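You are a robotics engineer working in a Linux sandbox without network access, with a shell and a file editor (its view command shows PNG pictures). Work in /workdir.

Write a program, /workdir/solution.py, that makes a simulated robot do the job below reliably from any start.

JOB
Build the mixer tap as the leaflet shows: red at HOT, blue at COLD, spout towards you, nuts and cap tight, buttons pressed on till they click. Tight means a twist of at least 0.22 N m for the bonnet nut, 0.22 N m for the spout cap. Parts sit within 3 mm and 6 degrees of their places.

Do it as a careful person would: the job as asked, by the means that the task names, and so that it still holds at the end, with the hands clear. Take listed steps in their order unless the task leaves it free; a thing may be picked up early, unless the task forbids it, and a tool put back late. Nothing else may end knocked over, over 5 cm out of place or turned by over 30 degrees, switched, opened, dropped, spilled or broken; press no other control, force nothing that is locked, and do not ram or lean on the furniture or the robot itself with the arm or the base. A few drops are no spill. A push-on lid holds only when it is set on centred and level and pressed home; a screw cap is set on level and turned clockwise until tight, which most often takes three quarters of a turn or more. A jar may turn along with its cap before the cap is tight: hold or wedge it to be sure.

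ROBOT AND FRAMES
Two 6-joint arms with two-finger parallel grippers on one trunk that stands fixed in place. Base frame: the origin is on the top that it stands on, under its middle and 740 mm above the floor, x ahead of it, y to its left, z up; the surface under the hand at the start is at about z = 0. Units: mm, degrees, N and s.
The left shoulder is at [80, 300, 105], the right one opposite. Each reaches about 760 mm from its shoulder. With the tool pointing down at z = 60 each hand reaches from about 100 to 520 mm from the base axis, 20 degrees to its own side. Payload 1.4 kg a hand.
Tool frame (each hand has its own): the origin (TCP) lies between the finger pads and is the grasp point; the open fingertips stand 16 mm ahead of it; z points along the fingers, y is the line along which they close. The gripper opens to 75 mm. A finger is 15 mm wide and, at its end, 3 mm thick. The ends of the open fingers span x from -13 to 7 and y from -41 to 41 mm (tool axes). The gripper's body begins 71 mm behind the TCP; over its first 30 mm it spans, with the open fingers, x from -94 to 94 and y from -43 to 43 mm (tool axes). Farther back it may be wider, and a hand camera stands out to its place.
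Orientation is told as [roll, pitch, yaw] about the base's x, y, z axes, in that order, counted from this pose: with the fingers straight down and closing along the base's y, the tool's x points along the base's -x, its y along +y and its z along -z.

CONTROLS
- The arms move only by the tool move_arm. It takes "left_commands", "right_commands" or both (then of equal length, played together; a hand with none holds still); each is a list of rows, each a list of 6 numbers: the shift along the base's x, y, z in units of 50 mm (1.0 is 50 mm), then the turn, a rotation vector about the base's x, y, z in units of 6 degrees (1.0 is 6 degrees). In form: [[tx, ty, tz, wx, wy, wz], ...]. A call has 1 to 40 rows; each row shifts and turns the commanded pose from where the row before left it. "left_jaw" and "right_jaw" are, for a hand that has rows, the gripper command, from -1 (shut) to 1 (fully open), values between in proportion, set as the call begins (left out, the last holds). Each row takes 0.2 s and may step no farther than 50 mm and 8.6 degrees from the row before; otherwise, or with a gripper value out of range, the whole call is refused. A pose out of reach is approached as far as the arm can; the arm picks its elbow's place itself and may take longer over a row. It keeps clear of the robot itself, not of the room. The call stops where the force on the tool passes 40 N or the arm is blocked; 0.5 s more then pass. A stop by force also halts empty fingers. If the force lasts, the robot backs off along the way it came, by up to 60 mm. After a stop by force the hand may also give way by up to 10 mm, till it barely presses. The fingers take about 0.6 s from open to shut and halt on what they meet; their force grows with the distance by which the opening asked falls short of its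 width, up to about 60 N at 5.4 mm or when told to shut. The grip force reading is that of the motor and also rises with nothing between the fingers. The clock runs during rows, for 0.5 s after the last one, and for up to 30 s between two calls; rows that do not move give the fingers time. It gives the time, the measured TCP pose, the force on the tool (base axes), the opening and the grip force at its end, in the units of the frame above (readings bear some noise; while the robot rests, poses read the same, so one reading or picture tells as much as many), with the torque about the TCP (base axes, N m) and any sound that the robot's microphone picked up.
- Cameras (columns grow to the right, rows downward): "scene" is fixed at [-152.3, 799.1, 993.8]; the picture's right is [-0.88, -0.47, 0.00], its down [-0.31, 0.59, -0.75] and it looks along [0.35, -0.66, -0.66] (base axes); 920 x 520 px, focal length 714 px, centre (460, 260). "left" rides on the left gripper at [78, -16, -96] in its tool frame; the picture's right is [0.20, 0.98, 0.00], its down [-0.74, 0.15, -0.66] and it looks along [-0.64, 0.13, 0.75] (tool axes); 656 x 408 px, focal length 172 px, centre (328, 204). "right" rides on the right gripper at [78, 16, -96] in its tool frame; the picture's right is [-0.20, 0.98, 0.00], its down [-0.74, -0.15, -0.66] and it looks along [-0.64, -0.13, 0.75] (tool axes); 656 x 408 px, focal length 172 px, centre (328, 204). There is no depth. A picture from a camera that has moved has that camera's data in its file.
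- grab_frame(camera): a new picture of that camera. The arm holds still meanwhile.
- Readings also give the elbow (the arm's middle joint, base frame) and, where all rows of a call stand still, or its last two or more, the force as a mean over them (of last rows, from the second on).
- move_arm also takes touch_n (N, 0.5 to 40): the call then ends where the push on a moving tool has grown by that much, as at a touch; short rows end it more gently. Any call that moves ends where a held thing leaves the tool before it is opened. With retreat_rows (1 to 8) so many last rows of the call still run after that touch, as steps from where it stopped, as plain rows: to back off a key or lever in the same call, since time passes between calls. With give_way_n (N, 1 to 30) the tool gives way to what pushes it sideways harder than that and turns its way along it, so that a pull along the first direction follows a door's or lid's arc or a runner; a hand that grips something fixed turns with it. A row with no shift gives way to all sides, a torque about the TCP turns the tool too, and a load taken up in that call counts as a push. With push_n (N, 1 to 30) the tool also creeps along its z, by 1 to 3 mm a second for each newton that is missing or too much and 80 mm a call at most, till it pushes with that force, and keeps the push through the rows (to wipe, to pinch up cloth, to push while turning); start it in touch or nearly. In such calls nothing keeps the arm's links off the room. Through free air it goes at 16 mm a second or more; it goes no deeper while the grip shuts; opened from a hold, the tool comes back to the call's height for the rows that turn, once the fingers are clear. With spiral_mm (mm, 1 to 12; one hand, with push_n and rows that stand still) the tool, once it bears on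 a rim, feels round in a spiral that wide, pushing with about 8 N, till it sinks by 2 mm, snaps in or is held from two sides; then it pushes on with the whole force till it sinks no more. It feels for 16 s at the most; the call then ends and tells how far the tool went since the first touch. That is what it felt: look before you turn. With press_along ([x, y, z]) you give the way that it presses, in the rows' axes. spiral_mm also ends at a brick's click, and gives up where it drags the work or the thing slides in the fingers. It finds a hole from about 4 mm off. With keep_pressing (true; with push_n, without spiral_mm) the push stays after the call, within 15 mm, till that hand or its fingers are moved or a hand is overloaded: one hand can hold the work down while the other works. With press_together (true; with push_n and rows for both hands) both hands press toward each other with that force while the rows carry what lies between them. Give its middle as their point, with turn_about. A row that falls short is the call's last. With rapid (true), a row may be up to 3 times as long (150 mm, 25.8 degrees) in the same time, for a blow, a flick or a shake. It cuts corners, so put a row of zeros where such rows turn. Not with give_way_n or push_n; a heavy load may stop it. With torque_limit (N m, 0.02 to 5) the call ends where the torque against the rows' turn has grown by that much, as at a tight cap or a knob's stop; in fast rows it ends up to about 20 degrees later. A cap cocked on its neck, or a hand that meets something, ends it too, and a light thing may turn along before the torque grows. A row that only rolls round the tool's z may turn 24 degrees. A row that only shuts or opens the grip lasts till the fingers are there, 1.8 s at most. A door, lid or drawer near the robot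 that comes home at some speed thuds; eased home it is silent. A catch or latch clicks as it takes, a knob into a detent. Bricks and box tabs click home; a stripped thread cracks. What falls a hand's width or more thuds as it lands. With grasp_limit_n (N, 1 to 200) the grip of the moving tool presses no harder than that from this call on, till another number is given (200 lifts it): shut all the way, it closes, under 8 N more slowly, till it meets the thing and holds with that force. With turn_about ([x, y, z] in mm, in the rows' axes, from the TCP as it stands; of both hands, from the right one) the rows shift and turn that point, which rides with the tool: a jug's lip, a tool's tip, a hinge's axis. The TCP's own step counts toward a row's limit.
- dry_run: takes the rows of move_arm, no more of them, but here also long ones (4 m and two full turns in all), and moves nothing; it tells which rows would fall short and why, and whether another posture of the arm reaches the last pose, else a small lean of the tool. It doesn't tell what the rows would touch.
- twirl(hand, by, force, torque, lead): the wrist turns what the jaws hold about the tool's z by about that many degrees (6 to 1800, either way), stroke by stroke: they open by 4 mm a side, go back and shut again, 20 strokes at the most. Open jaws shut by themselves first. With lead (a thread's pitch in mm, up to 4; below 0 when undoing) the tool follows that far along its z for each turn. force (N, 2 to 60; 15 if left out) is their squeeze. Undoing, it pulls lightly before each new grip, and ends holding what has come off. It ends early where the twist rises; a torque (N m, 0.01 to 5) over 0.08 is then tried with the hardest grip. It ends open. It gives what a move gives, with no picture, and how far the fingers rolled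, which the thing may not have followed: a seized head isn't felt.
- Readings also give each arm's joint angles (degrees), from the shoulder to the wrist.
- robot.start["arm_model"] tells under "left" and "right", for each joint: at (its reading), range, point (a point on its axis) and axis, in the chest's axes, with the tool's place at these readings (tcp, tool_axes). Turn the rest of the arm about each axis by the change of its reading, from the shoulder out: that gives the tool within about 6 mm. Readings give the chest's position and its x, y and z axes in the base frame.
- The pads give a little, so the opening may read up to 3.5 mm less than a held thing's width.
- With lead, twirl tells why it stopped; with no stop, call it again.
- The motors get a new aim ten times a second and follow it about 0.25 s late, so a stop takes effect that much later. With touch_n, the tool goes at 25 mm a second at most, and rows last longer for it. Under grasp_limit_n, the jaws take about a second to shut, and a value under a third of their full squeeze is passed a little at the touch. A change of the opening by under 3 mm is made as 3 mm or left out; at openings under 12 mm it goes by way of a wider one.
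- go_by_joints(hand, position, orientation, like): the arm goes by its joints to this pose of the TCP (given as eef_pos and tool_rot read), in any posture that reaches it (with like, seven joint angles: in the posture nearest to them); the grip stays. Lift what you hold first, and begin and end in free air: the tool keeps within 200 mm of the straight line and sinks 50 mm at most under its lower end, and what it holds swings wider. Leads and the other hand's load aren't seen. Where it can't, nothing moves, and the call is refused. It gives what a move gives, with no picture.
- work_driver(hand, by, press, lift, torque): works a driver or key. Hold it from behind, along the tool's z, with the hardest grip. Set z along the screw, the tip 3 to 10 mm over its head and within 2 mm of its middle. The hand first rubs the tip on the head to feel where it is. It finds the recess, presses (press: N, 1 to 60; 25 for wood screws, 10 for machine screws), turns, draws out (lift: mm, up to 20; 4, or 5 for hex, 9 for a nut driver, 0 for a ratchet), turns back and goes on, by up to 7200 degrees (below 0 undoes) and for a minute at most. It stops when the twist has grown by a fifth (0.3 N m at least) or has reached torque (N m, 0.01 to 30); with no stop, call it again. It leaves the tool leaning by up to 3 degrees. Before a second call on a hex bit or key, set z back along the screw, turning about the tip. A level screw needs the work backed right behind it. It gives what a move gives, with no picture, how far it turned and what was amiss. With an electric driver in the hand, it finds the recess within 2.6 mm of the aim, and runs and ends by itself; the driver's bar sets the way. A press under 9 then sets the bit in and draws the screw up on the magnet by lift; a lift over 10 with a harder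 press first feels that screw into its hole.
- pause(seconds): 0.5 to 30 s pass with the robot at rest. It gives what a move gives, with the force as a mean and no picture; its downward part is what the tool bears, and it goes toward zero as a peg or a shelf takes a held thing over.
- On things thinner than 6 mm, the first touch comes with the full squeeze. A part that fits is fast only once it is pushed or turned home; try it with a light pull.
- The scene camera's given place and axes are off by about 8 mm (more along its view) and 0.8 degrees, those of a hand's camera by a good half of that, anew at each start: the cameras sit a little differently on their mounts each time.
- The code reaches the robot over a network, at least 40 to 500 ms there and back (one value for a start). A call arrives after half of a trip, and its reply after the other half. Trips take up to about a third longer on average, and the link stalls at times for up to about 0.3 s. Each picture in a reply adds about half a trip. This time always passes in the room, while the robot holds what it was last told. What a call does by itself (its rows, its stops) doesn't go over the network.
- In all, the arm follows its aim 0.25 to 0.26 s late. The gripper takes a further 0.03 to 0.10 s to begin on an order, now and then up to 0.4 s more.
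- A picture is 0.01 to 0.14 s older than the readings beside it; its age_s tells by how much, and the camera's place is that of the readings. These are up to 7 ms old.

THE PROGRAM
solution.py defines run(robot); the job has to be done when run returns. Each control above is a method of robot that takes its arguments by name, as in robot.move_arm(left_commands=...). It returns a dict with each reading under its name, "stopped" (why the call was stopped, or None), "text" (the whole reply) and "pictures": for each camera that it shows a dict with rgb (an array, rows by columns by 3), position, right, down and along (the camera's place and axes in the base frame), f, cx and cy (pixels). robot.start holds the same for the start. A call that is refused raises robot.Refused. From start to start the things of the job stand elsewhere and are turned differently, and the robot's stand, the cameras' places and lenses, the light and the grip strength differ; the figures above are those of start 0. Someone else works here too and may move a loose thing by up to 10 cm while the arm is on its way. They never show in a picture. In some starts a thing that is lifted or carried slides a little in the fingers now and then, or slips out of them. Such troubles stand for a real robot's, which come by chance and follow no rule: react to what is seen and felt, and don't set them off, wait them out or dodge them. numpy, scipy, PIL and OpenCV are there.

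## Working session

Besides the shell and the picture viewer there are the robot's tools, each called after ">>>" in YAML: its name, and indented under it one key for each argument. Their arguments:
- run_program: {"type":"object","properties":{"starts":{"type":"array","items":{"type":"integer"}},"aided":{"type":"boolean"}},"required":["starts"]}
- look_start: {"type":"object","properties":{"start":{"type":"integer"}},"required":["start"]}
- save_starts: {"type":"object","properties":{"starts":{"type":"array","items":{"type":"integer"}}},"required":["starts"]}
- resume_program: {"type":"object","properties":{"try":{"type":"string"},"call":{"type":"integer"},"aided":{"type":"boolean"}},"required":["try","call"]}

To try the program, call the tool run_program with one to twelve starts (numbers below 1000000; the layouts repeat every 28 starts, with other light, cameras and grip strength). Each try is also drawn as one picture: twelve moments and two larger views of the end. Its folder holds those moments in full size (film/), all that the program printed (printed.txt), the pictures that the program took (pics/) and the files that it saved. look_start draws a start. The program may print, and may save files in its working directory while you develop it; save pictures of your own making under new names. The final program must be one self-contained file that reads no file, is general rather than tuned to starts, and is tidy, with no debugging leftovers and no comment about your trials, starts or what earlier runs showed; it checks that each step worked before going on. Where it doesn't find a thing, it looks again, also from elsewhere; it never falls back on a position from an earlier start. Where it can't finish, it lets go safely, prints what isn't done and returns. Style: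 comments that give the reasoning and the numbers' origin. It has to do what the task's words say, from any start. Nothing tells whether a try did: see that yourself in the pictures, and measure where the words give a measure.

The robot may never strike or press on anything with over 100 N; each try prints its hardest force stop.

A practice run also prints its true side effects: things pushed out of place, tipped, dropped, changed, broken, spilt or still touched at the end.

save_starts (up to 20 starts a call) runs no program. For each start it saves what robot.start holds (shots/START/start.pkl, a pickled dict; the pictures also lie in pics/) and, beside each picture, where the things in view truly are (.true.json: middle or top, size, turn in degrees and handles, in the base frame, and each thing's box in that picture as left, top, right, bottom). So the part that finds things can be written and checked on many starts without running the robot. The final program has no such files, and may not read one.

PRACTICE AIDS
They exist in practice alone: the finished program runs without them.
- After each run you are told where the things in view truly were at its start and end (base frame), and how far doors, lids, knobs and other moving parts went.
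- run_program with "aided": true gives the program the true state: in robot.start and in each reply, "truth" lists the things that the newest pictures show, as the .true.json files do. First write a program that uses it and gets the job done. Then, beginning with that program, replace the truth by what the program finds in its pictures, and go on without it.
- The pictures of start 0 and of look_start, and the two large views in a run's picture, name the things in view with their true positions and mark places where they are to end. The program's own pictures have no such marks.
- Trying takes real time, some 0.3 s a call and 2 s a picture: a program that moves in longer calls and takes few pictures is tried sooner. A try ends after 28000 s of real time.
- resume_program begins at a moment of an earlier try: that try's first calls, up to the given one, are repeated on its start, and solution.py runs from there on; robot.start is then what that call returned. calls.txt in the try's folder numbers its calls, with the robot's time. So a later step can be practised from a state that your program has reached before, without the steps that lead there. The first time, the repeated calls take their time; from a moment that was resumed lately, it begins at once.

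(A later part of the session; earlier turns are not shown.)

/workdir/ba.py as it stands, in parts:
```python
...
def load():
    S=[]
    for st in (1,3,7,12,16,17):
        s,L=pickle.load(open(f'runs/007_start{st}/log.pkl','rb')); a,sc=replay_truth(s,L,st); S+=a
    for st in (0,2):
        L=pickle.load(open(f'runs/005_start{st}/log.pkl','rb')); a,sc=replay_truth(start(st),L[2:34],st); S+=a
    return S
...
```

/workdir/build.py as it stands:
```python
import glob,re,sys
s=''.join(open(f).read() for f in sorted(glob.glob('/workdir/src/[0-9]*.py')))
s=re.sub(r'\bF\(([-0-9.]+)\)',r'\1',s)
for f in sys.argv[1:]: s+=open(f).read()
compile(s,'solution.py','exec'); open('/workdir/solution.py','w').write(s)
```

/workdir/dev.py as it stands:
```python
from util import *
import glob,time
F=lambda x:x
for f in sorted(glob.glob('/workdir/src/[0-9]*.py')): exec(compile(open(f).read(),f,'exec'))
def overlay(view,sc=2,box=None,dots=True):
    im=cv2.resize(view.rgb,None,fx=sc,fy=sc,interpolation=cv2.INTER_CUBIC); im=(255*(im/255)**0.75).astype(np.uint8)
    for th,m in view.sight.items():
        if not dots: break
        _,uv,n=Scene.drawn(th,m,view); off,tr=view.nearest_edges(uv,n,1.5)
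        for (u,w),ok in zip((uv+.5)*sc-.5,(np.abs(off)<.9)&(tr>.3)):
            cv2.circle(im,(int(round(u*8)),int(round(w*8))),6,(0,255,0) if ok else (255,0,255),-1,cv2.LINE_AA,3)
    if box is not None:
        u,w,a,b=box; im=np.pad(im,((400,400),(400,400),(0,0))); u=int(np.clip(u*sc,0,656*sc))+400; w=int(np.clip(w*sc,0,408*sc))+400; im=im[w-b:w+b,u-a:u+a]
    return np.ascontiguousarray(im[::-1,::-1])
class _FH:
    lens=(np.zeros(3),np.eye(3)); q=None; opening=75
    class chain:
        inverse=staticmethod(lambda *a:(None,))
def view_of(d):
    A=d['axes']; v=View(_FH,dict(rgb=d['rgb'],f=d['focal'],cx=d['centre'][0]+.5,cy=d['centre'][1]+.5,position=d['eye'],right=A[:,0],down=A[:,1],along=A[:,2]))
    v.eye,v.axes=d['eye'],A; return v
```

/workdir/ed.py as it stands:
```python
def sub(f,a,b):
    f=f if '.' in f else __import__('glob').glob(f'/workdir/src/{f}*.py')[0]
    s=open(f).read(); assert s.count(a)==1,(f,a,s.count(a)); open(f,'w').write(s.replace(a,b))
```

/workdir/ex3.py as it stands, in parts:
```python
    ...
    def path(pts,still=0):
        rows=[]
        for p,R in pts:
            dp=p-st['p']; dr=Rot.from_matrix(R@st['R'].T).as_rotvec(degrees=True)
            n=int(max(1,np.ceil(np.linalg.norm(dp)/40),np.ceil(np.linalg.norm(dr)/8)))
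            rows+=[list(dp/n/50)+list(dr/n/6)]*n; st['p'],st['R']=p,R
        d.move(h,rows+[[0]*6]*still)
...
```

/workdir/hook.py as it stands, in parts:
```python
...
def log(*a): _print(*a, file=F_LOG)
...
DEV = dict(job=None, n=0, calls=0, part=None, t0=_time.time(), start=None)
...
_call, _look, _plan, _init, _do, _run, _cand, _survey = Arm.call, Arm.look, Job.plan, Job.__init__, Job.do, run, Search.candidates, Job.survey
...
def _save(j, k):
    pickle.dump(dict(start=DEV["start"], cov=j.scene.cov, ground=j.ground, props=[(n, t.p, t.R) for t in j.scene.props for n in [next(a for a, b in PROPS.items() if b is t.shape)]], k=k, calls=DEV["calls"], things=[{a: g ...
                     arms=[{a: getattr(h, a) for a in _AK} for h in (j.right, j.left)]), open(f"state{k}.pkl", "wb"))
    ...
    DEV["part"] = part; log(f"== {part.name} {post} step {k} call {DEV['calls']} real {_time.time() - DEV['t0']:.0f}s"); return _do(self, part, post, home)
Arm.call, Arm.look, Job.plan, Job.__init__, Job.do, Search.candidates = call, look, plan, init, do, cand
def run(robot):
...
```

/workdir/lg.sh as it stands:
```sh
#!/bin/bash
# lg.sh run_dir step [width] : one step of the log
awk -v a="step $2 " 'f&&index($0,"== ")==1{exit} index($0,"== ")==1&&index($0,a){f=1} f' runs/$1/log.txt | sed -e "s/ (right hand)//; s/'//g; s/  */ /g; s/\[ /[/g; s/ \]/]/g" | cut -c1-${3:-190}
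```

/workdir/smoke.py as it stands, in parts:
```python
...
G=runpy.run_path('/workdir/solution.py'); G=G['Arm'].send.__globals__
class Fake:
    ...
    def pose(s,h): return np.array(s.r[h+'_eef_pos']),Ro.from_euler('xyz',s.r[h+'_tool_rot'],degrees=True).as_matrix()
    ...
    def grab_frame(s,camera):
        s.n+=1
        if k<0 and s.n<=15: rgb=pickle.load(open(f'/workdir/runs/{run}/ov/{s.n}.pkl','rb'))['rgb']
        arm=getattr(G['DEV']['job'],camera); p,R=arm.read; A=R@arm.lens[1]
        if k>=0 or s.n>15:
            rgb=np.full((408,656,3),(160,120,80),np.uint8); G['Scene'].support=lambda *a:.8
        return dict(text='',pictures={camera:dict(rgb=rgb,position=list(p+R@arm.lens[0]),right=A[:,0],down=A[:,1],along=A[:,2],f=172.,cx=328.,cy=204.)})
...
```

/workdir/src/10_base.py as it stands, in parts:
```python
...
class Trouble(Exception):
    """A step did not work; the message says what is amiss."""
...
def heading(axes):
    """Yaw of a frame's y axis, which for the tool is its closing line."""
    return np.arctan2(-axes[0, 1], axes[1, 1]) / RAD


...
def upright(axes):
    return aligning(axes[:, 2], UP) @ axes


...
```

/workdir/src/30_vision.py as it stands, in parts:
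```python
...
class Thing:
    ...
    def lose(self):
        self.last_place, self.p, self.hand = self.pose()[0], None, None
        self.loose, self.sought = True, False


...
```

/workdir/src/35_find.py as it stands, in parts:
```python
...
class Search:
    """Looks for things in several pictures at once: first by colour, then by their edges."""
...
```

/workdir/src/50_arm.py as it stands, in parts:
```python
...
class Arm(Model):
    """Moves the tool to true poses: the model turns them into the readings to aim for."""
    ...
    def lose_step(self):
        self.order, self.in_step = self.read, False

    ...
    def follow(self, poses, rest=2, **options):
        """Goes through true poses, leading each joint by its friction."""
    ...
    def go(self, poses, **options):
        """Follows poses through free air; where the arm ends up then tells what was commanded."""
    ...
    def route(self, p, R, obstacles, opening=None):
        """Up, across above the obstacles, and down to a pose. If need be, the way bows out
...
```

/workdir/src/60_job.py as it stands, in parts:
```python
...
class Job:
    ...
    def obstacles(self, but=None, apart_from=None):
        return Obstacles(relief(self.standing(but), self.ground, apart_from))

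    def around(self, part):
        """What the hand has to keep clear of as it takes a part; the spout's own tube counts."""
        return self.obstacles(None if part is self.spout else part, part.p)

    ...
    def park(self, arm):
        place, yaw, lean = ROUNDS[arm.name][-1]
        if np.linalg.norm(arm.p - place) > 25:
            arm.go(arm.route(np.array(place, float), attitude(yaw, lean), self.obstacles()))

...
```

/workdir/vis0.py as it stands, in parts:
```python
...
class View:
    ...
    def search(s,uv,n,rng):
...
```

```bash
            if score > 0.1 and sum(np.linalg.norm(middle - other[1]) < 20 for other in kept) < 15:
                kept.append((score, middle, R))
        return [(score, middle - R @ shape.middle, R) for score, middle, R in kept[:60]]

    def refine(self, shape, p, R):
        """Slides and turns a guess on to the pictures' nearest edges: (share of edges met, p, R)."""
        guess = Thing("guess", shape, p, R)
        others = [thing for thing in self.scene.known() if thing.hand is None] + [guess]
        views = sorted(self.views, key=lambda view: np.linalg.norm(view.eye - p) + 999 * (not view.inside(p)))[:4]
        stiffness = np.diag(np.r_[1, 1, 1, np.full(3, (shape.size * RAD) ** 2)])
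        for reaches in ((6, 5, 4), (3, 2.5, 2, 1.5), ()):
            sight = {}
            for view in views:
                marks = shape.edges((view.eye - guess.p) @ guess.R)
                points = marks[:, :3] @ guess.R.T + guess.p
                shown = ~self.scene.hidden(points, view, others)
                shown &= sample(view.clear, view.project(points)[None])[0] > 0.9
                if shown.sum() > 6:
                    sight[view] = marks[shown]
            for reach in reaches:
                middle, matrix, vector = guess.middle(), stiffness.copy(), np.zeros(6)
                for view, marks in sight.items():
                    points, uv, normals = Scene.drawn(guess, marks, view)
                    off, trust = view.nearest_edges(uv, normals, reach)
                    pulls = view.pulls(points, normals) @ free_twists(middle)
                    weight = trust / (1 + (off / (0.4 * reach)) ** 2)
                    matrix, vector = matrix + (pulls.T * weight) @ pulls, vector + (pulls.T * weight) @ off
                step = np.linalg.solve(matrix, vector)
                guess.R = turn(step[3:]) @ guess.R
                guess.p = middle + step[:3] - guess.R @ shape.middle
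        met = sum(self.scene.support(guess, marks, view) * len(marks) for view, marks in sight.items())
        return met / (sum(map(len, sight.values())) + 0.3 * len(shape.marks)), guess.p, guess.R
''')
sub('40','''def furniture(search, things):''','''def under(heights, points):
    """The values of a map (or of several) under some points."""
    cells = np.clip(((points[..., :2] - CORNER) / CELL).round().astype(int), 0, (len(XS) - 1, len(YS) - 1))
    return heights[..., cells[..., 0], cells[..., 1]]


def gap(shape, p, R, heights):
    """How far a shape with the pose p, R floats above a relief."""
    points = shape.cloud @ R.T + p
    return (points[:, 2] - under(heights, points)).min()


def furniture(search, things):''')
sub('40','''        cells = np.clip(((points[:, :2] - CORNER) / CELL).round().astype(int), 0, (len(XS) - 1, len(YS) - 1))
        return (self.grown[:, cells[:, 0], cells[:, 1]] - points[:, 2]).max(1)''','''        return (under(self.grown, points) - points[:, 2]).max(1)''')
# hook: forced drops, yaw in the log, seek dumps
sub('hook.py','''"tcp", _rel(self.p), "F"''','''"tcp", _rel(self.p), *([f"yaw {heading(self.R):.0f}"] if control == "twirl" else []), "F"''')
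sub('hook.py','''Arm.call, Arm.look, Job.plan,''','''_fallen, _travel, _ff = Search.fallen, Job.travel, Job.find_fallen
def fallen(self, shape, *a):
    t = _time.time(); r = _fallen(self, shape, *a)
    log("  FALLEN", len(self.views), round(float(r[0]), 2), *([r[1], "axis", r[2][:, 2].round(2).tolist(), "hd", round(heading(upright(r[2])))] if r[1] is not None else []), f"{_time.time() - t:.0f}s"); return r
_find = Job.find
def find(self, part, search, heights, least):
    if least > .5:
        DEV["seeks"] = DEV.get("seeks", 0) + 1; _save(self, f"_seek{DEV['seeks']}"); log("  SEEK", DEV["seeks"], part.name, part.last_place, [v.number for v in search.views])
        pickle.dump(dict(part=self.parts.index(part), views=[(v.number, v.clear > .5) for v in search.views], truth=DEV.get("truth")), open(f"seek{DEV['seeks']}.pkl", "wb"))
    return _find(self, part, search, heights, least)
DROP = _json.load(open("/workdir/drop.json")) if _os.path.exists("/workdir/drop.json") else {}
_rng = np.random.default_rng(int(_os.getcwd().split("start")[-1]) if "start" in _os.getcwd() else 0)
def travel(self, arm, p, R, opening=None):
    part = arm.load
    if part and getattr(part, "drops", 0) < 1 and _rng.random() < DROP.get(part.name, DROP.get("all", 0)):
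        part.drops = 1; self.park(self.left if arm is self.right else self.right)
        poses = arm.route(p, R, self.obstacles(), opening); k = max(1, int(len(poses) * _rng.uniform(.2, .85)))
        arm.go(poses[:k]); log("  DROP", part.name, part.pose()[0])
        arm.follow(poses[k:k + 2], opening=min(75, arm.gripped + 7))
        arm.load = None; part.lose(); arm.lose_step(); raise Trouble(f"the {part.name} was dropped on purpose")
    return _travel(self, arm, p, R, opening)
Search.fallen, Job.travel, Job.find = fallen, travel, find
Arm.call, Arm.look, Job.plan,''')
sub('hook.py','''v = _look(self); DEV["n"] += 1;''','''v = _look(self); DEV["n"] += 1; v.number = DEV["n"];''')
E
export OMP_NUM_THREADS=1; python3 build.py hook.py && time python3 smoke.py 009_start3
```

```text
== base plate 0.0 step 0 call 32 real 9s
  PLAN right base plate [333.4 108.5  14. ] [ 39.1  20.  -90.   90. ]
== deck cover 0.0 step 1 call 69 real 10s
  PLAN right deck cover [277.2  24.   -0.3] [ 18.8   0.  -90.   90. ]
== valve seat 100.0 step 2 call 104 real 12s
  PLAN right valve seat [ 243.5 -108.1   -0. ] [10.9  0.  75.  40. ]
== valve seat -100.0 step 3 call 129 real 12s
  PLAN right valve seat [171.1 -44.9  -0. ] [ 7.4  0.  65.   0. ]
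== hot cartridge 100.0 step 4 call 154 real 13s
  PLAN right hot cartridge [205.3 228.5   6. ] None
  PLAN left hot cartridge [205.3 228.5   6. ] [  7.4   0.  335.  300. ]
  PLAN right hot cartridge [205.3 228.5   6. ] None
  PLAN right hot cartridge [240.8  -0.1   0. ] [ 7.4  0.  95.  40. ]
== cold cartridge -100.0 step 5 call 197 real 20s
  PLAN right cold cartridge [305.5 220.5   6. ] None
  PLAN left cold cartridge [305.5 220.5   6. ] [  7.6   0.  340.  305. ]
  PLAN right cold cartridge [305.5 220.5   6. ] [27.3 40.  65.  60. ]
  PLAN right cold cartridge [240.2  -0.6   0. ] [ 7.4  0.  95.   0. ]
== bonnet nut 100.0 step 6 call 238 real 26s
  PLAN right bonnet nut [ 447.8 -141.8   -0. ] [12.  5. 65. 40.]
== bonnet nut -100.0 step 7 call 302 real 28s
  PLAN right bonnet nut [449.9 -61.6   0.1] [ 10.8   0.  100.    0. ]
== bell cover 100.0 step 8 call 368 real 30s
  PLAN right bell cover [ 421.2 -226.2    0.1] [14.2  5.  15.  40. ]
== bell cover -100.0 step 9 call 403 real 31s
  PLAN right bell cover [ 416.5 -297.2    0.1] [ 10.5   0.  340.    0. ]
== tap knob 100.0 step 10 call 438 real 33s
  PLAN right tap knob [371.5 182.1   0.2] None
  PLAN left tap knob [371.5 182.1   0.2] [ 11.   0. 340.  15.]
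  PLAN right tap knob [371.5 182.1   0.2] [25. 35. 60. 60.]
  PLAN right tap knob [240.4  -0.6   0. ] [ 9.9  5.  25.  40. ]
== tap knob -100.0 step 11 call 479 real 40s
  PLAN right tap knob [590.5 171.    0. ] None
  PLAN left tap knob [590.5 171.    0. ] [ 19.9  25.  345.  300. ]
  PLAN right tap knob [590.5 171.    0. ] None
  PLAN right tap knob [240.6  -0.5   0. ] [  7.4   0.  105.    0. ]
== hot button 100.0 step 12 call 524 real 45s
  PLAN right hot button [ 204.6 -129.7   -0. ] [10.6  0.  65.  90. ]
== cold button -100.0 step 13 call 561 real 46s
  PLAN right cold button [ 234.  -207.9   -0. ] [ 9.5  0.  70.   0. ]
== diverter 0.0 step 14 call 598 real 47s
  PLAN right diverter [255.2 224.6   6. ] None
  PLAN left diverter [255.2 224.6   6. ] [ 15.9   0.  340.    0. ]
  PLAN right diverter [255.2 224.6   6. ] [27.9 30.  70.  60. ]
  PLAN right diverter [240.8  -0.2   0. ] [ 7.4  0.  40.  25. ]
== bearing ring 0.0 step 15 call 643 real 54s
  PLAN right bearing ring [ 155.9 -227.9   -0. ] [22.2  0.  10.  25. ]
== spout 0.0 step 16 call 669 real 55s
  PLAN right spout [ 458.4 -382.7    7.9] [14.5  0.  20.  20. ]
== bearing ring 0.0 step 17 call 693 real 56s
  PLAN right bearing ring [ 222.7 -314.6    0. ] [ 11.6   0.  295.  355. ]
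== spout cap 0.0 step 18 call 719 real 57s
  PLAN right spout cap [ 138.7 -391.9   -0. ] [ 11.9   0.   10.  350. ]
!! Trouble: the spout does not stay to the front.
!! Trouble: the spout does not stay to the front.
!! Trouble: the spout does not stay to the front.
!! Trouble: the spout does not stay to the front.
!! Trouble: the spout does not stay to the front.
!! Trouble: the spout does not stay to the front.
!! Trouble: the spout does not stay to the front.
!! Trouble: the spout does not stay to the front.
!! Trouble: the spout does not stay to the front.
!! Trouble: the spout does not stay to the front.
Traceback (most recent call last):
  File "/workdir/solution.py", line 1971, in run
  File "/workdir/solution.py", line 1906, in run
  File "/workdir/solution.py", line 1901, in build
  File "/workdir/solution.py", line 1967, in do
  File "/workdir/solution.py", line 1887, in do
END real 73s [('base plate', array([-0. ,  0. , 30.6])), ('deck cover', array([-0. ,  0. , 35.2])), ('valve seat', array([   0., -100.,   38.])), ('valve seat', array([ -
Trouble: the spout does not stay to the front.
Trouble: the spout does not stay to the front.
Trouble: the spout does not stay to the front.
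Trouble: the spout does not stay to the front.
Trouble: the spout does not stay to the front.
Trouble: the spout does not stay to the front.
Trouble: the spout does not stay to the front.
Trouble: the spout does not stay to the front.
Trouble: the spout does not stay to the front.
Trouble: the spout does not stay to the front.Traceback (most recent call last):
  File "<stdin>", line 178, in <module>
  File "/workdir/ed.py", line 3, in sub
    s=open(f).read(); assert s.count(a)==1,(f,a,s.count(a)); open(f,'w').write(s.replace(a,b))
                             ^^^^^^^^^^^^^
AssertionError: ('hook.py', 'Arm.call, Arm.look, Job.plan,', 2)

real	1m13.882s
user	1m14.244s
sys	0m1.239s
```

```bash
cd /workdir && python3 - <<'E'
from ed import sub
sub('60','''        return self.obstacles(None if part is self.spout else part, part.p)''','''        return self.obstacles(None, part.p) if part is self.spout else self.obstacles(part)''')
sub('hook.py','''Arm.call, Arm.look, Job.plan, Job.__init__, Job.do, Search.candidates = call''','''_fallen, _travel, _find = Search.fallen, Job.travel, Job.find
def fallen(self, shape, *a):
    t = _time.time(); r = _fallen(self, shape, *a)
    log("  FALLEN", len(self.views), round(float(r[0]), 2), *([r[1], "axis", r[2][:, 2].round(2).tolist(), "hd", round(heading(upright(r[2])))] if r[1] is not None else []), f"{_time.time() - t:.0f}s"); return r
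def find(self, part, search, heights, least):
    if least > .5:
        DEV["seeks"] = DEV.get("seeks", 0) + 1; _save(self, f"_seek{DEV['seeks']}"); log("  SEEK", DEV["seeks"], part.name, part.last_place, [v.number for v in search.views])
        pickle.dump(dict(part=self.parts.index(part), views=[(v.number, np.packbits(v.clear > .5)) for v in search.views]), open(f"seek{DEV['seeks']}.pkl", "wb"))
    return _find(self, part, search, heights, least)
DROP = _json.load(open("/workdir/drop.json")) if _os.path.exists("/workdir/drop.json") else {}
_rng = np.random.default_rng(int(_os.getcwd().split("start")[-1]) if "start" in _os.getcwd() else 0)
def travel(self, arm, p, R, opening=None):
    part = arm.load
    if part and getattr(part, "drops", 0) < 1 and _rng.random() < DROP.get(part.name, DROP.get("all", 0)):
        part.drops = 1; self.park(self.left if arm is self.right else self.right)
        poses = arm.route(p, R, self.obstacles(), opening); k = max(1, int(len(poses) * _rng.uniform(.2, .85)))
        arm.go(poses[:k]); log("  DROP", part.name, part.pose()[0])
        arm.follow(poses[k:k + 2], opening=min(75, arm.gripped + 7))
        arm.load = None; part.lose(); arm.lose_step(); raise Trouble(f"the {part.name} was dropped on purpose")
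    return _travel(self, arm, p, R, opening)
Search.fallen, Job.travel, Job.find = fallen, travel, find
Arm.call, Arm.look, Job.plan, Job.__init__, Job.do, Search.candidates = call''')
sub('hook.py','''v = _look(self); DEV["n"] += 1;''','''v = _look(self); DEV["n"] += 1; v.number = DEV["n"];''')
sub('smoke.py',"G['Scene'].support=lambda *a:.8","G['Scene'].support=lambda *a:.8; G['Scene'].swing=lambda *a:None")
E
export OMP_NUM_THREADS=1; python3 build.py hook.py && python3 smoke.py 014_start38 18 | cut -c1-120; grep "^==" runs/014_start38/log.txt | tail -1; echo '{"run":"014_start38","k":18}' > resume.json
```

```text
== spout cap 0.0 step 18 call 713 real 0s
  PLAN right spout cap [ 158.8 -316.4   -0.4] [  9.7   0.  310.   15. ]
== spout cap 0.0 step 18 call 713 real 1606s
```

>>> resume_program:
  try: "014_start38"
  call: 713

```text
start 38: the program ran to its end; ended at 1873 s after 160 calls; force stops 0; side effects: none; picture: runs/015_start38/film.png
truly, at the start (base frame, mm): base plate middle [347.0, 117.0, 17.0], turned 1.0 degrees; deck cover middle [263.0, 27.0, 8.0], turned -1.0 degrees; valve seat middle [130.0, -118.0, 5.0], turned -118.0 degrees; hot cartridge middle [214.0, 240.0, 39.0], turned -118.0 degrees; bell cover middle [440.0, -231.0, 17.0], turned -89.0 degrees; tap knob middle [380.0, 211.0, 12.0], turned -110.0 degrees; bearing ring middle [167.0, -227.0, 4.0], turned -91.0 degrees; valve seat middle [185.0, -132.0, 5.0], turned -63.0 degrees; cold cartridge middle [303.0, 194.0, 39.0], turned -118.0 degrees; bell cover middle [433.0, -307.0, 17.0], turned -89.0 degrees; tap knob middle [548.0, 161.0, 12.0], turned -124.0 degrees; bearing ring middle [240.0, -393.0, 4.0], turned -94.0 degrees; diverter middle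 [259.0, 217.0, 21.0], turned -118.0 degrees; spout middle [396.0, -429.0, 40.0], turned -84.0 degrees; bonnet nut middle [424.0, -77.0, 7.0], turned -63.0 degrees; hot button middle [231.0, -132.0, 6.0], turned -69.0 degrees
truly, at the end (base frame, mm): base plate middle [323.0, -189.0, 33.0], turned 90.0 degrees; deck cover middle [323.0, -191.0, 43.0], turned 90.0 degrees; bell cover middle [323.0, -90.0, 68.0], turned -149.0 degrees; tap knob middle [323.0, -90.0, 96.0], turned -95.0 degrees; bearing ring middle [323.0, -190.0, 55.0], turned -62.0 degrees; cold cartridge middle [323.0, -290.0, 81.0], turned 168.0 degrees; bell cover middle [322.0, -289.0, 67.0], turned -29.0 degrees; tap knob middle [323.0, -290.0, 96.0], turned 115.0 degrees; bearing ring middle [323.0, -190.0, 95.0], turned -68.0 degrees; spout middle [251.0, -188.0, 91.0], turned -92.0 degrees; bonnet nut middle [323.0, -290.0, 72.0], turned 88.0 degrees; hot button middle [323.0, -90.0, 114.0], turned -114.0 degrees; cold button middle [323.0, -290.0, 114.0], turned -175.0 degrees; spout cap middle [323.0, -190.0, 110.0], turned -63.0 degrees; buffer middle [278.0, 310.0, 21.0], turned 0.0 degrees; fridge door middle [328.0, 560.0, 46.0], turned -90.0 degrees
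Trouble: the spout does not stay to the front.
```

```bash
cd /workdir && ./lg.sh 015_start38 18 260 | grep -v settle | sed -e 's/{hand: right, //; s/force: 25, torque: 0.35, lead: 2}//' | grep -vE "insert|place|take" | cut -c1-160 | head -75; python3 sp1.py 015_start38 2>&1 | tail -3
```

```text
== spout cap 0.0 step 18 call 713 real 1116s
 PLAN right spout cap [158.8 -316.4 -0.4] [9.7 0. 310. 15.]
 1465 #714 r travel/travel 17 {right_jaw: 0.65} tcp [-162.6 -128.3 42.1] F [0.2 -0.6 1.1] w 61.9 g 0.2
 1478 #722 r travel/travel 18 tcp [1.2 0.6 136.1] F [0.2 0.2 -0.1] w 40.0 g 37.1 foot [1.2 0.2 118.1]
 1493 #735 r let_go/withdraw 5 tcp [-0.9 -0.1 149.9] F [-1. -0.7 -0.1] w 50.0 g 0.0
 1497 #737 r travel/travel 10 {right_jaw: 0.07} tcp [-112.5 0.5 147.3] F [1.8 0.7 0.4] w 40.0 g 0.1
 LOOK 10 straighten/spout_heading spout cap sup 0.89 at [-0.1 -0.1 103.8] tilt [-0.6 -0.] hd 65.0 sw -0.12 
 1501 #739 r travel/travel 13 {right_jaw: 0.65} tcp [0.8 0.3 146.9] F [-0.5 0.8 -0.6] w 61.9 g 0.1
 LOOK 11 tighten/approach spout cap sup 0.81 at [-0.1 -0.1 103.8] tilt [-0.2 -0.3] hd 0.0 sw -0.11 {bell cover: 0.37}
 1503 #741 r tighten/approach 5 tcp [1.2 -0.2 125.1] F [2.5 0.7 0.6] w 61.9 g 0.0
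 LOOK 12 tighten/approach spout cap sup 0.76 at [-0. -0. 103.8] tilt [-0.3 -0.5] hd 0.0 sw -0.13 {bell cover: 0.39}
 1517 #746 r mount/tighten 0 by: 110,  tcp [1.4 0.4 126.2] yaw -65 F [1.7 0.4 0.9] w 61.2 g 0.1 fingers rolled: 110.0 strokes: 2
 LOOK 13 mount/tighten spout cap sup 0.91 at [-0.1 0.1 103.3] tilt [-0.2 0.2] hd -0.0 sw -0.12 {tap knob: 0.3, spout: 0.4}
 1536 #751 r mount/tighten 0 by: 110,  tcp [2.6 2.2 125.4] yaw -65 F [0.7 0.2 -0.1] w 60.5 g 0.1 fingers rolled: 110.0 strokes: 2
 LOOK 14 mount/tighten spout cap sup 0.89 at [-0. 0.1 102.6] tilt [-0.3 0.3] hd -0.0 sw -0.12 {tap knob: 0.33}
 1555 #756 r mount/tighten 0 by: 110,  tcp [2. 1.7 124.7] yaw -64 F [1.5 -0.3 0.1] w 60.8 g 0.0 fingers rolled: 110.0 strokes: 2
 LOOK 15 mount/tighten spout cap sup 0.91 at [0.1 0. 102.1] tilt [-0.3 0.3] hd -0.0 sw -0.12 {tap knob: 0.27}
 1574 #761 r mount/tighten 0 by: 110,  tcp [2.8 1.6 124.1] yaw -65 F [0.8 0.3 0.6] w 60.8 g 0.1 fingers rolled: 110.0 strokes: 2
 LOOK 16 mount/tighten spout cap sup 0.89 at [0.1 0. 101.6] tilt [-0.3 0.3] hd -0.0 sw -0.12 {tap knob: 0.24, spout: 0.4}
 1593 #766 r mount/tighten 0 by: 110,  tcp [2.3 1.7 124.1] yaw -65 F [1.4 1.2 1.3] w 60.8 g 0.0 fingers rolled: 110.0 strokes: 2
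 LOOK 17 mount/tighten spout cap sup 0.92 at [0. -0.1 101.] tilt [-0.2 0.4] hd -0.0 sw -0.12 {tap knob: 0.3}
 1612 #771 r mount/tighten 0 by: 110,  tcp [2.4 0.3 122.9] yaw -64 F [1.3 0.2 0.1] w 61.2 g 0.2 fingers rolled: 110.0 strokes: 2
 LOOK 18 mount/tighten spout cap sup 0.88 at [-0. 0.1 100.6] tilt [-0.2 0.4] hd -0.0 sw -0.12 {tap knob: 0.39, spout: 0.38}
 1629 #775 r mount/tighten 0 by: 110,  tcp [2.5 2.4 123.2] yaw -64 F [0.9 0.6 0.3] w 60.5 g 0.0 fingers rolled: 110.0 strokes: 2
 LOOK 19 mount/tighten spout cap sup 0.84 at [0.1 0.1 100.1] tilt [-0.3 0.4] hd -0.0 sw -0.12 {tap knob: 0.32, spout: 0.33}
 1648 #780 r mount/tighten 0 by: 110,  tcp [1.7 1. 121.8] yaw -64 F [1. 0.2 -0.3] w 61.2 g 0.0 fingers rolled: 110.0 strokes: 2
 LOOK 20 mount/tighten spout cap sup 0.9 at [-0. 0.1 99.7] tilt [-0.2 0.4] hd -0.0 sw -0.11 {tap knob: 0.3, spout: 0.39}
 1668 #785 r mount/tighten 0 by: 110,  tcp [0.5 2.7 121.6] yaw -64 F [-0.3 0.6 0.3] w 60.8 g 0.0 fingers rolled: 110.0 strokes: 2
 LOOK 21 mount/tighten spout cap sup 0.9 at [0. 0.2 99.2] tilt [-0.2 0.3] hd -0.0 sw -0.11 {tap knob: 0.34, spout: 0.4}
 1687 #790 r mount/tighten 0 by: 110,  tcp [1.8 1.7 121.1] yaw -64 F [0.7 0.5 0.5] w 60.8 g 0.0 fingers rolled: 110.0 strokes: 2
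 LOOK 22 mount/tighten spout cap sup 0.92 at [-0.1 0.1 98.9] tilt [-0.2 0.4] hd -0.0 sw -0.11 {tap knob: 0.34, spout: 0.34}
 1711 #794 r mount/tighten 0 by: 110,  tcp [0.2 0.1 119.3] yaw 20 F [-0.5 -0.3 1.3] w 61.6 g 0.0 fingers rolled: 5.0 strokes: 2 stopped: the twist at the wrist 
 LOOK 23 mount/tighten spout cap sup 0.86 at [-0.1 0.1 98.9] tilt [-0.3 0.] hd -0.0 sw -0.10 
 1726 #796 r mount/tighten 0 by: 110,  tcp [0.3 0.2 119.3] yaw 14 F [-1.5 -0.9 0.2] w 60.5 g 0.0 fingers rolled: 0.0 strokes: 2 stopped: the twist at the wrist 
 LOOK 24 mount/tighten spout cap sup 0.78 at [-0.1 0.2 98.8] tilt [-0.4 0.] hd -0.0 sw -0.10 {base plate: 0.36}
 1728 #798 r tighten/withdraw 5 tcp [-0.1 -0.4 144.6] F [-1. -0.6 -0.5] w 60.5 g 0.0
 1731 #799 r travel/travel 10 {right_jaw: 0.07} tcp [-110.7 -0.8 144.4] F [1.3 0.6 0.7] w 40.3 g 0.1
 LOOK 25 straighten/spout_heading spout cap sup 0.87 at [-0.1 0.2 98.8] tilt [-0.4 0.1] hd -0.0 sw -0.10 
 1734 #801 r travel/travel 7 {right_jaw: 0.07} tcp [-109. 5.3 145.3] F [-0.7 -1.7 -0.4] w 40.3 g 0.0
 LOOK 26 swivel/spout_heading spout cap sup 0.85 at [-0.1 0.2 98.8] tilt [-0.4 0.1] hd -0.0 sw -0.10 
 1736 #803 r straighten/swivel 6 tcp [-109.7 5. 118.] F [1.1 0.6 0.4] w 40.3 g 0.0
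 1739 #804 r straighten/swivel 5 {right_jaw: -0.48} tcp [-109.7 5.3 118.2] F [0.3 0.1 0.6] w 19.4 g 0.2
 1740 #805 r straighten/swivel 4 tcp [-109.5 3.7 118.1] F [0.8 1.6 0.3] w 19.4 g 1.2
 1746 #809 r straighten/swivel 4 {right_jaw: 0.07} tcp [-110.8 -3.4 118.6] F [0.4 0.6 -0.3] w 39.6 g 0.0
 1748 #810 r straighten/swivel 5 tcp [-112.7 -6.2 145.4] F [-0.3 -0.8 -1.2] w 39.6 g 0.1
 LOOK 27 straighten/swivel spout cap sup 0.88 at [-0.1 0.1 98.8] tilt [-0.5 0.1] hd -0.0 sw -0.10 {spout: 0.38}
 1751 #812 r travel/travel 7 {right_jaw: 0.07} tcp [-109.2 1.1 145.5] F [0. -0.6 -0.5] w 39.6 g 0.0
 LOOK 28 straighten/spout_heading spout cap sup 0.86 at [-0.1 0.1 98.9] tilt [-0.5 0.1] hd -0.0 sw -0.10 
 1754 #814 r travel/travel 7 {right_jaw: 0.07} tcp [-109.8 2.6 145.9] F [0.4 0.4 0.5] w 39.6 g 0.0
 LOOK 29 swivel/spout_heading spout cap sup 0.8 at [-0.1 0.1 98.9] tilt [-0.5 0.1] hd -0.0 sw -0.10 
 1758 #817 r straighten/swivel 6 tcp [-109.2 4.1 118.] F [0.2 0.5 0.8] w 39.6 g 0.1
 1760 #818 r straighten/swivel 5 {right_jaw: -0.48} tcp [-109.2 4.3 117.9] F [-0.5 -0.4 -0.4] w 19.8 g 0.0
 1762 #819 r straighten/swivel 4 tcp [-109.1 2.8 118.1] F [-1.1 1.6 -1.7] w 19.8 g 0.8
 1768 #823 r straighten/swivel 4 {right_jaw: 0.07} tcp [-110.3 -2.7 119.] F [1.1 0.6 -0.2] w 40.0 g 0.1
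 1770 #824 r straighten/swivel 5 tcp [-112. -4.8 145.9] F [-0.5 -0.5 -0.7] w 40.0 g 0.0
 LOOK 30 straighten/swivel spout cap sup 0.87 at [-0.1 0.1 98.9] tilt [-0.5 0.1] hd -0.0 sw -0.11 
 1772 #826 r travel/travel 7 {right_jaw: 0.07} tcp [-110.8 1.9 145.] F [-0.6 -0.8 0.3] w 40.0 g 0.1
 LOOK 31 straighten/spout_heading spout cap sup 0.82 at [-0.1 0.1 98.9] tilt [-0.5 0.1] hd -0.0 sw -0.10 
 1775 #828 r travel/travel 7 {right_jaw: 0.07} tcp [-109.8 2.8 145.7] F [0.2 -0.3 -1.1] w 40.0 g 0.1
 LOOK 32 swivel/spout_heading spout cap sup 0.86 at [-0.1 0.1 98.9] tilt [-0.5 0.1] hd -0.0 sw -0.10 
 1778 #830 r straighten/swivel 6 tcp [-109.6 2.7 119.1] F [1.2 0. 0.6] w 40.0 g 0.0
 1780 #831 r straighten/swivel 5 {right_jaw: -0.48} tcp [-109.6 3.9 118.3] F [0.7 1. -1.4] w 19.8 g 0.3
 1782 #832 r straighten/swivel 4 tcp [-109.3 2.2 118.4] F [0.1 2.4 1.2] w 19.8 g 0.4
 1788 #836 r straighten/swivel 4 {right_jaw: 0.07} tcp [-110.5 -2.7 118.5] F [-0.2 0.7 -0.3] w 40.0 g 0.0
 1790 #837 r straighten/swivel 5 tcp [-113. -4.6 145.8] F [-1. 0. -1.4] w 40.0 g 0.0
 LOOK 33 straighten/swivel spout cap sup 0.88 at [-0.1 0.1 98.9] tilt [-0.5 0.1] hd -0.0 sw -0.10 
 1792 #839 r travel/travel 7 {right_jaw: 0.07} tcp [-110.3 1.1 145.2] F [-0.8 -1.4 0.2] w 40.0 g 0.0
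 LOOK 34 straighten/spout_heading spout cap sup 0.85 at [-0.1 0. 98.9] tilt [-0.5 0.2] hd -0.0 sw -0.10 
 1795 #841 r travel/travel 7 {right_jaw: 0.07} tcp [-110. 1.7 145.6] F [0. -0.2 -0.9] w 40.0 g 0.0
 LOOK 35 swivel/spout_heading spout cap sup 0.83 at [-0.1 0. 98.9] tilt [-0.4 0.2] hd -0.0 sw -0.10 
 1799 #844 r straighten/swivel 6 tcp [-109.3 4. 118.3] F [0.6 0.1 -0.5] w 40.0 g 0.1
 1801 #845 r straighten/swivel 5 {right_jaw: -0.48} tcp [-108.9 4.3 117.8] F [-0.3 -0.5 0.1] w 19.8 g 0.0
 1803 #846 r straighten/swivel 4 tcp [-108.8 2.1 118.3] F [0.2 1.7 0.1] w 20.2 g 0.9
 1809 #850 r straighten/swivel 4 {right_jaw: 0.07} tcp [-111.3 -2.4 119.] F [0. -0.3 -0.6] w 40.0 g 0.0
 1811 #851 r straighten/swivel 5 tcp [-112.7 -4. 146.2] F [-1.4 0. -0.3] w 40.0 g 0.0
    txt=open(f'runs/{run}/log.txt').read(); txt=txt[txt.index('== spout 0.0'):]
                                                    ~~~~~~~~~^^^^^^^^^^^^^^^^
ValueError: substring not found
```

```bash
cd /workdir; ls; wc -l src/*; cat hook.py
```

```text
ba.pkl
ba.py
build.py
cam0.pkl
cam2.pkl
cr.py
dev.py
ed.py
ex1.py
ex2.py
ex3.py
ex4.py
ex5.py
ex6.py
ex_head.py
fit2.py
hook.py
kin.py
lg.sh
off1.py
off2.py
off3.py
off4.py
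off5.py
off6.py
pics
pnp.py
resume.json
runs
shots
slides.py
smoke.py
solution.py
sp1.py
src
src_v1
src_v2
st.py
start0
t1.py
t10.py
t11.py
t12.py
t13.py
t2.py
t3.py
t4.py
t5.py
t6.py
t7.py
t8.py
t9.py
util.py
v
vis0.py
  123 src/10_base.py
  158 src/20_shapes.py
  120 src/25_parts.py
  425 src/30_vision.py
  208 src/35_find.py
   81 src/40_room.py
  206 src/50_arm.py
  585 src/60_job.py
 1906 total


# ---- development hook (not part of the final program)
import pickle, time as _time, sys as _sys, traceback as _tb, os as _os, json as _json
F_LOG = open("log.txt", "w", buffering=1)
np.set_printoptions(suppress=True, precision=1, linewidth=200, legacy="1.25")
def log(*a): _print(*a, file=F_LOG)
_print = print
def print(*a): log("!!", *a); _print(*a)
DEV = dict(job=None, n=0, calls=0, part=None, t0=_time.time(), start=None)
_os.makedirs("ov", exist_ok=True)
def _who():
    f = _sys._getframe(2); names = []
    while f and len(names) < 2:
        if f.f_code.co_name not in ("send", "follow", "call", "_w", "go", "<lambda>", "watch", "_f", "confirm", "rise"): names.append(f.f_code.co_name)
        f = f.f_back
    return "/".join(names[::-1])
def _rel(p):
    j = DEV["job"]
    return (p - j.body.p) @ j.body.R if j and j.body.p is not None else p
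def _tilt(R): return np.array([R[0, 2], R[1, 2]]) / RAD
_call, _look, _plan, _init, _do, _run, _cand, _survey = Arm.call, Arm.look, Job.plan, Job.__init__, Job.do, run, Search.candidates, Job.survey
def call(self, control, **k):
    DEV["calls"] += 1
    r = _call(self, control, **k)
    extra = [l.split("; the commanded")[0].replace("the force on the tool changed by as much as was asked", "TOUCH") for l in r["text"].split("\n") if not l.startswith(("left_", "right_", "t:", "chest", "right joints", "left joints", "stops so far"))]
    o = {a: (round(b, 2) if isinstance(b, float) else b) for a, b in k.items() if "commands" not in a}
    log(f"  {r['t']:.0f} #{DEV['calls']} {self.name[0]} {_who()} {len(k.get(self.name + '_commands', []))}", o or "", "tcp", _rel(self.p), *([f"yaw {heading(self.R):.0f}"] if control == "twirl" else []), "F", self.force, f"w {self.opening} g {self.finger_force}", *(["foot", _rel(self.load.pose()[0])] if self.load else []), *[e[:330] for e in extra])
    return r
def look(self):
    DEV["calls"] += 1
    v = _look(self); DEV["n"] += 1; v.number = DEV["n"]; t = self.load or DEV["part"]
    weak = {x.name: round(x.support, 2) for x, m in v.sight.items() if x.support < .4 and len(m) > 20 and np.linalg.norm(x.pose()[0] - v.eye) < 300}
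    log(f"  LOOK {DEV['n']} {_who()}", *([t.name, "sup", t.support and round(t.support, 2), "at", _rel(t.pose()[0]), "tilt", _tilt(t.pose()[1]), "hd", round(heading(t.pose()[1]), 1), f"sw {t.swell * t.shape.size:.2f}"] + (["inhand", t.p, round(np.arctan2(t.R[0, 2], -t.R[2, 2]) / RAD, 1)] if t.hand else []) if t is not None and t.p is not None else []), weak or "")
    pickle.dump(dict(rgb=v.rgb, eye=v.eye, axes=v.axes, focal=v.focal, centre=v.centre, q=v.q, tool=(self.p, self.R), opening=v.opening, hand=self.name,
                     things=[(x.name, *x.pose(), x.hand is not None, v.sight.get(x), x.support, x.swell) for x in self.scene.known()]), open(f"ov/{DEV['n']}.pkl", "wb"))
    return v
def plan(self, arm, part, *a, **k):
    r = _plan(self, arm, part, *a, **k); log("  PLAN", arm.name, part.name, part.p, r and np.array(r[:4], float)); return r
def cand(self, shape, z, *a):
    r = _cand(self, shape, z, *a)
    log("  CAND", [k for k, s in SHAPES.items() if s is shape], z, len(self.views), [(round(float(c[0]), 2), round(float(c[1]), 2), c[2][:2].round().tolist()) for c in r[:3]]); return r
def init(self, robot):
    _init(self, robot); DEV["job"] = self; DEV["start"] = robot.start
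_TK = ("p", "R", "swell", "loose", "firm", "last_place", "sought"); _AK = ("errors", "last_seen", "order", "in_step", "bias", "reply", "q", "read", "wall")
def _save(j, k):
    pickle.dump(dict(start=DEV["start"], cov=j.scene.cov, ground=j.ground, props=[(n, t.p, t.R) for t in j.scene.props for n in [next(a for a, b in PROPS.items() if b is t.shape)]], k=k, calls=DEV["calls"], things=[{a: getattr(t, a) for a in _TK} for t in j.scene.things],
                     arms=[{a: getattr(h, a) for a in _AK} for h in (j.right, j.left)]), open(f"state{k}.pkl", "wb"))
def _restore(robot, path):
    s = pickle.load(open(path, "rb"))
    class R: start = s["start"]
    j = Job(R); j.scene.cov, j.ground = s["cov"], s["ground"]; DEV["calls"] = s["calls"]
    for t, d in zip(j.scene.things, s["things"]): t.__dict__.update(d)
    j.scene.props = [Thing('prop', PROPS[n], p, R) for n, p, R in s.get('props', [])]
    for h, d in zip((j.right, j.left), s["arms"]): h.__dict__.update(d); h.robot = robot; h.note(h.reply)
    return j, s["k"]
def _steps(j, a, b):
    for name, post, home in LEAFLET[a:b]: j.do(min((p for p in j.parts if p.name == name and p.loose), key=j.covered), post, home)
def do(self, part, post, home):
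    k = LEAFLET.index((part.name, post, home)); _save(self, k)
    DEV["part"] = part; log(f"== {part.name} {post} step {k} call {DEV['calls']} real {_time.time() - DEV['t0']:.0f}s"); return _do(self, part, post, home)
_fallen, _travel, _find = Search.fallen, Job.travel, Job.find
def fallen(self, shape, *a):
    t = _time.time(); r = _fallen(self, shape, *a)
    log("  FALLEN", len(self.views), round(float(r[0]), 2), *([r[1], "axis", r[2][:, 2].round(2).tolist(), "hd", round(heading(upright(r[2])))] if r[1] is not None else []), f"{_time.time() - t:.0f}s"); return r
def find(self, part, search, heights, least):
    if least > .5:
        DEV["seeks"] = DEV.get("seeks", 0) + 1; _save(self, f"_seek{DEV['seeks']}"); log("  SEEK", DEV["seeks"], part.name, part.last_place, [v.number for v in search.views])
        pickle.dump(dict(part=self.parts.index(part), views=[(v.number, np.packbits(v.clear > .5)) for v in search.views]), open(f"seek{DEV['seeks']}.pkl", "wb"))
    return _find(self, part, search, heights, least)
DROP = _json.load(open("/workdir/drop.json")) if _os.path.exists("/workdir/drop.json") else {}
_rng = np.random.default_rng(int(_os.getcwd().split("start")[-1]) if "start" in _os.getcwd() else 0)
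def travel(self, arm, p, R, opening=None):
    part = arm.load
    if part and getattr(part, "drops", 0) < 1 and _rng.random() < DROP.get(part.name, DROP.get("all", 0)):
        part.drops = 1; self.park(self.left if arm is self.right else self.right)
        poses = arm.route(p, R, self.obstacles(), opening); k = max(1, int(len(poses) * _rng.uniform(.2, .85)))
        arm.go(poses[:k]); log("  DROP", part.name, part.pose()[0])
        arm.follow(poses[k:k + 2], opening=min(75, arm.gripped + 7))
        arm.load = None; part.lose(); arm.lose_step(); raise Trouble(f"the {part.name} was dropped on purpose")
    return _travel(self, arm, p, R, opening)
Search.fallen, Job.travel, Job.find = fallen, travel, find
Arm.call, Arm.look, Job.plan, Job.__init__, Job.do, Search.candidates = call, look, plan, init, do, cand
def run(robot):
    try:
        if "arm_model" in robot.start and robot.start.get("t", 0) < 1: _run(robot)
        else:
            c = _json.load(open("/workdir/resume.json")); j, k = _restore(robot, f"/workdir/runs/{c['run']}/state{c['k']}.pkl")
            _steps(j, k, c.get('to', len(LEAFLET)))
            j.finish() if 'to' not in c else j.park(j.right)
    except Exception: log(_tb.format_exc())
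    j = DEV["job"]
    if j.ground is not None: cv2.imwrite("ground.png", np.clip(relief(j.standing(), j.ground) * 2, 0, 255).astype(np.uint8)[::-1, ::-1])
    log("END", f"real {_time.time() - DEV['t0']:.0f}s", [(t.name, _rel(t.pose()[0])) for t in j.parts if t.p is not None])
```

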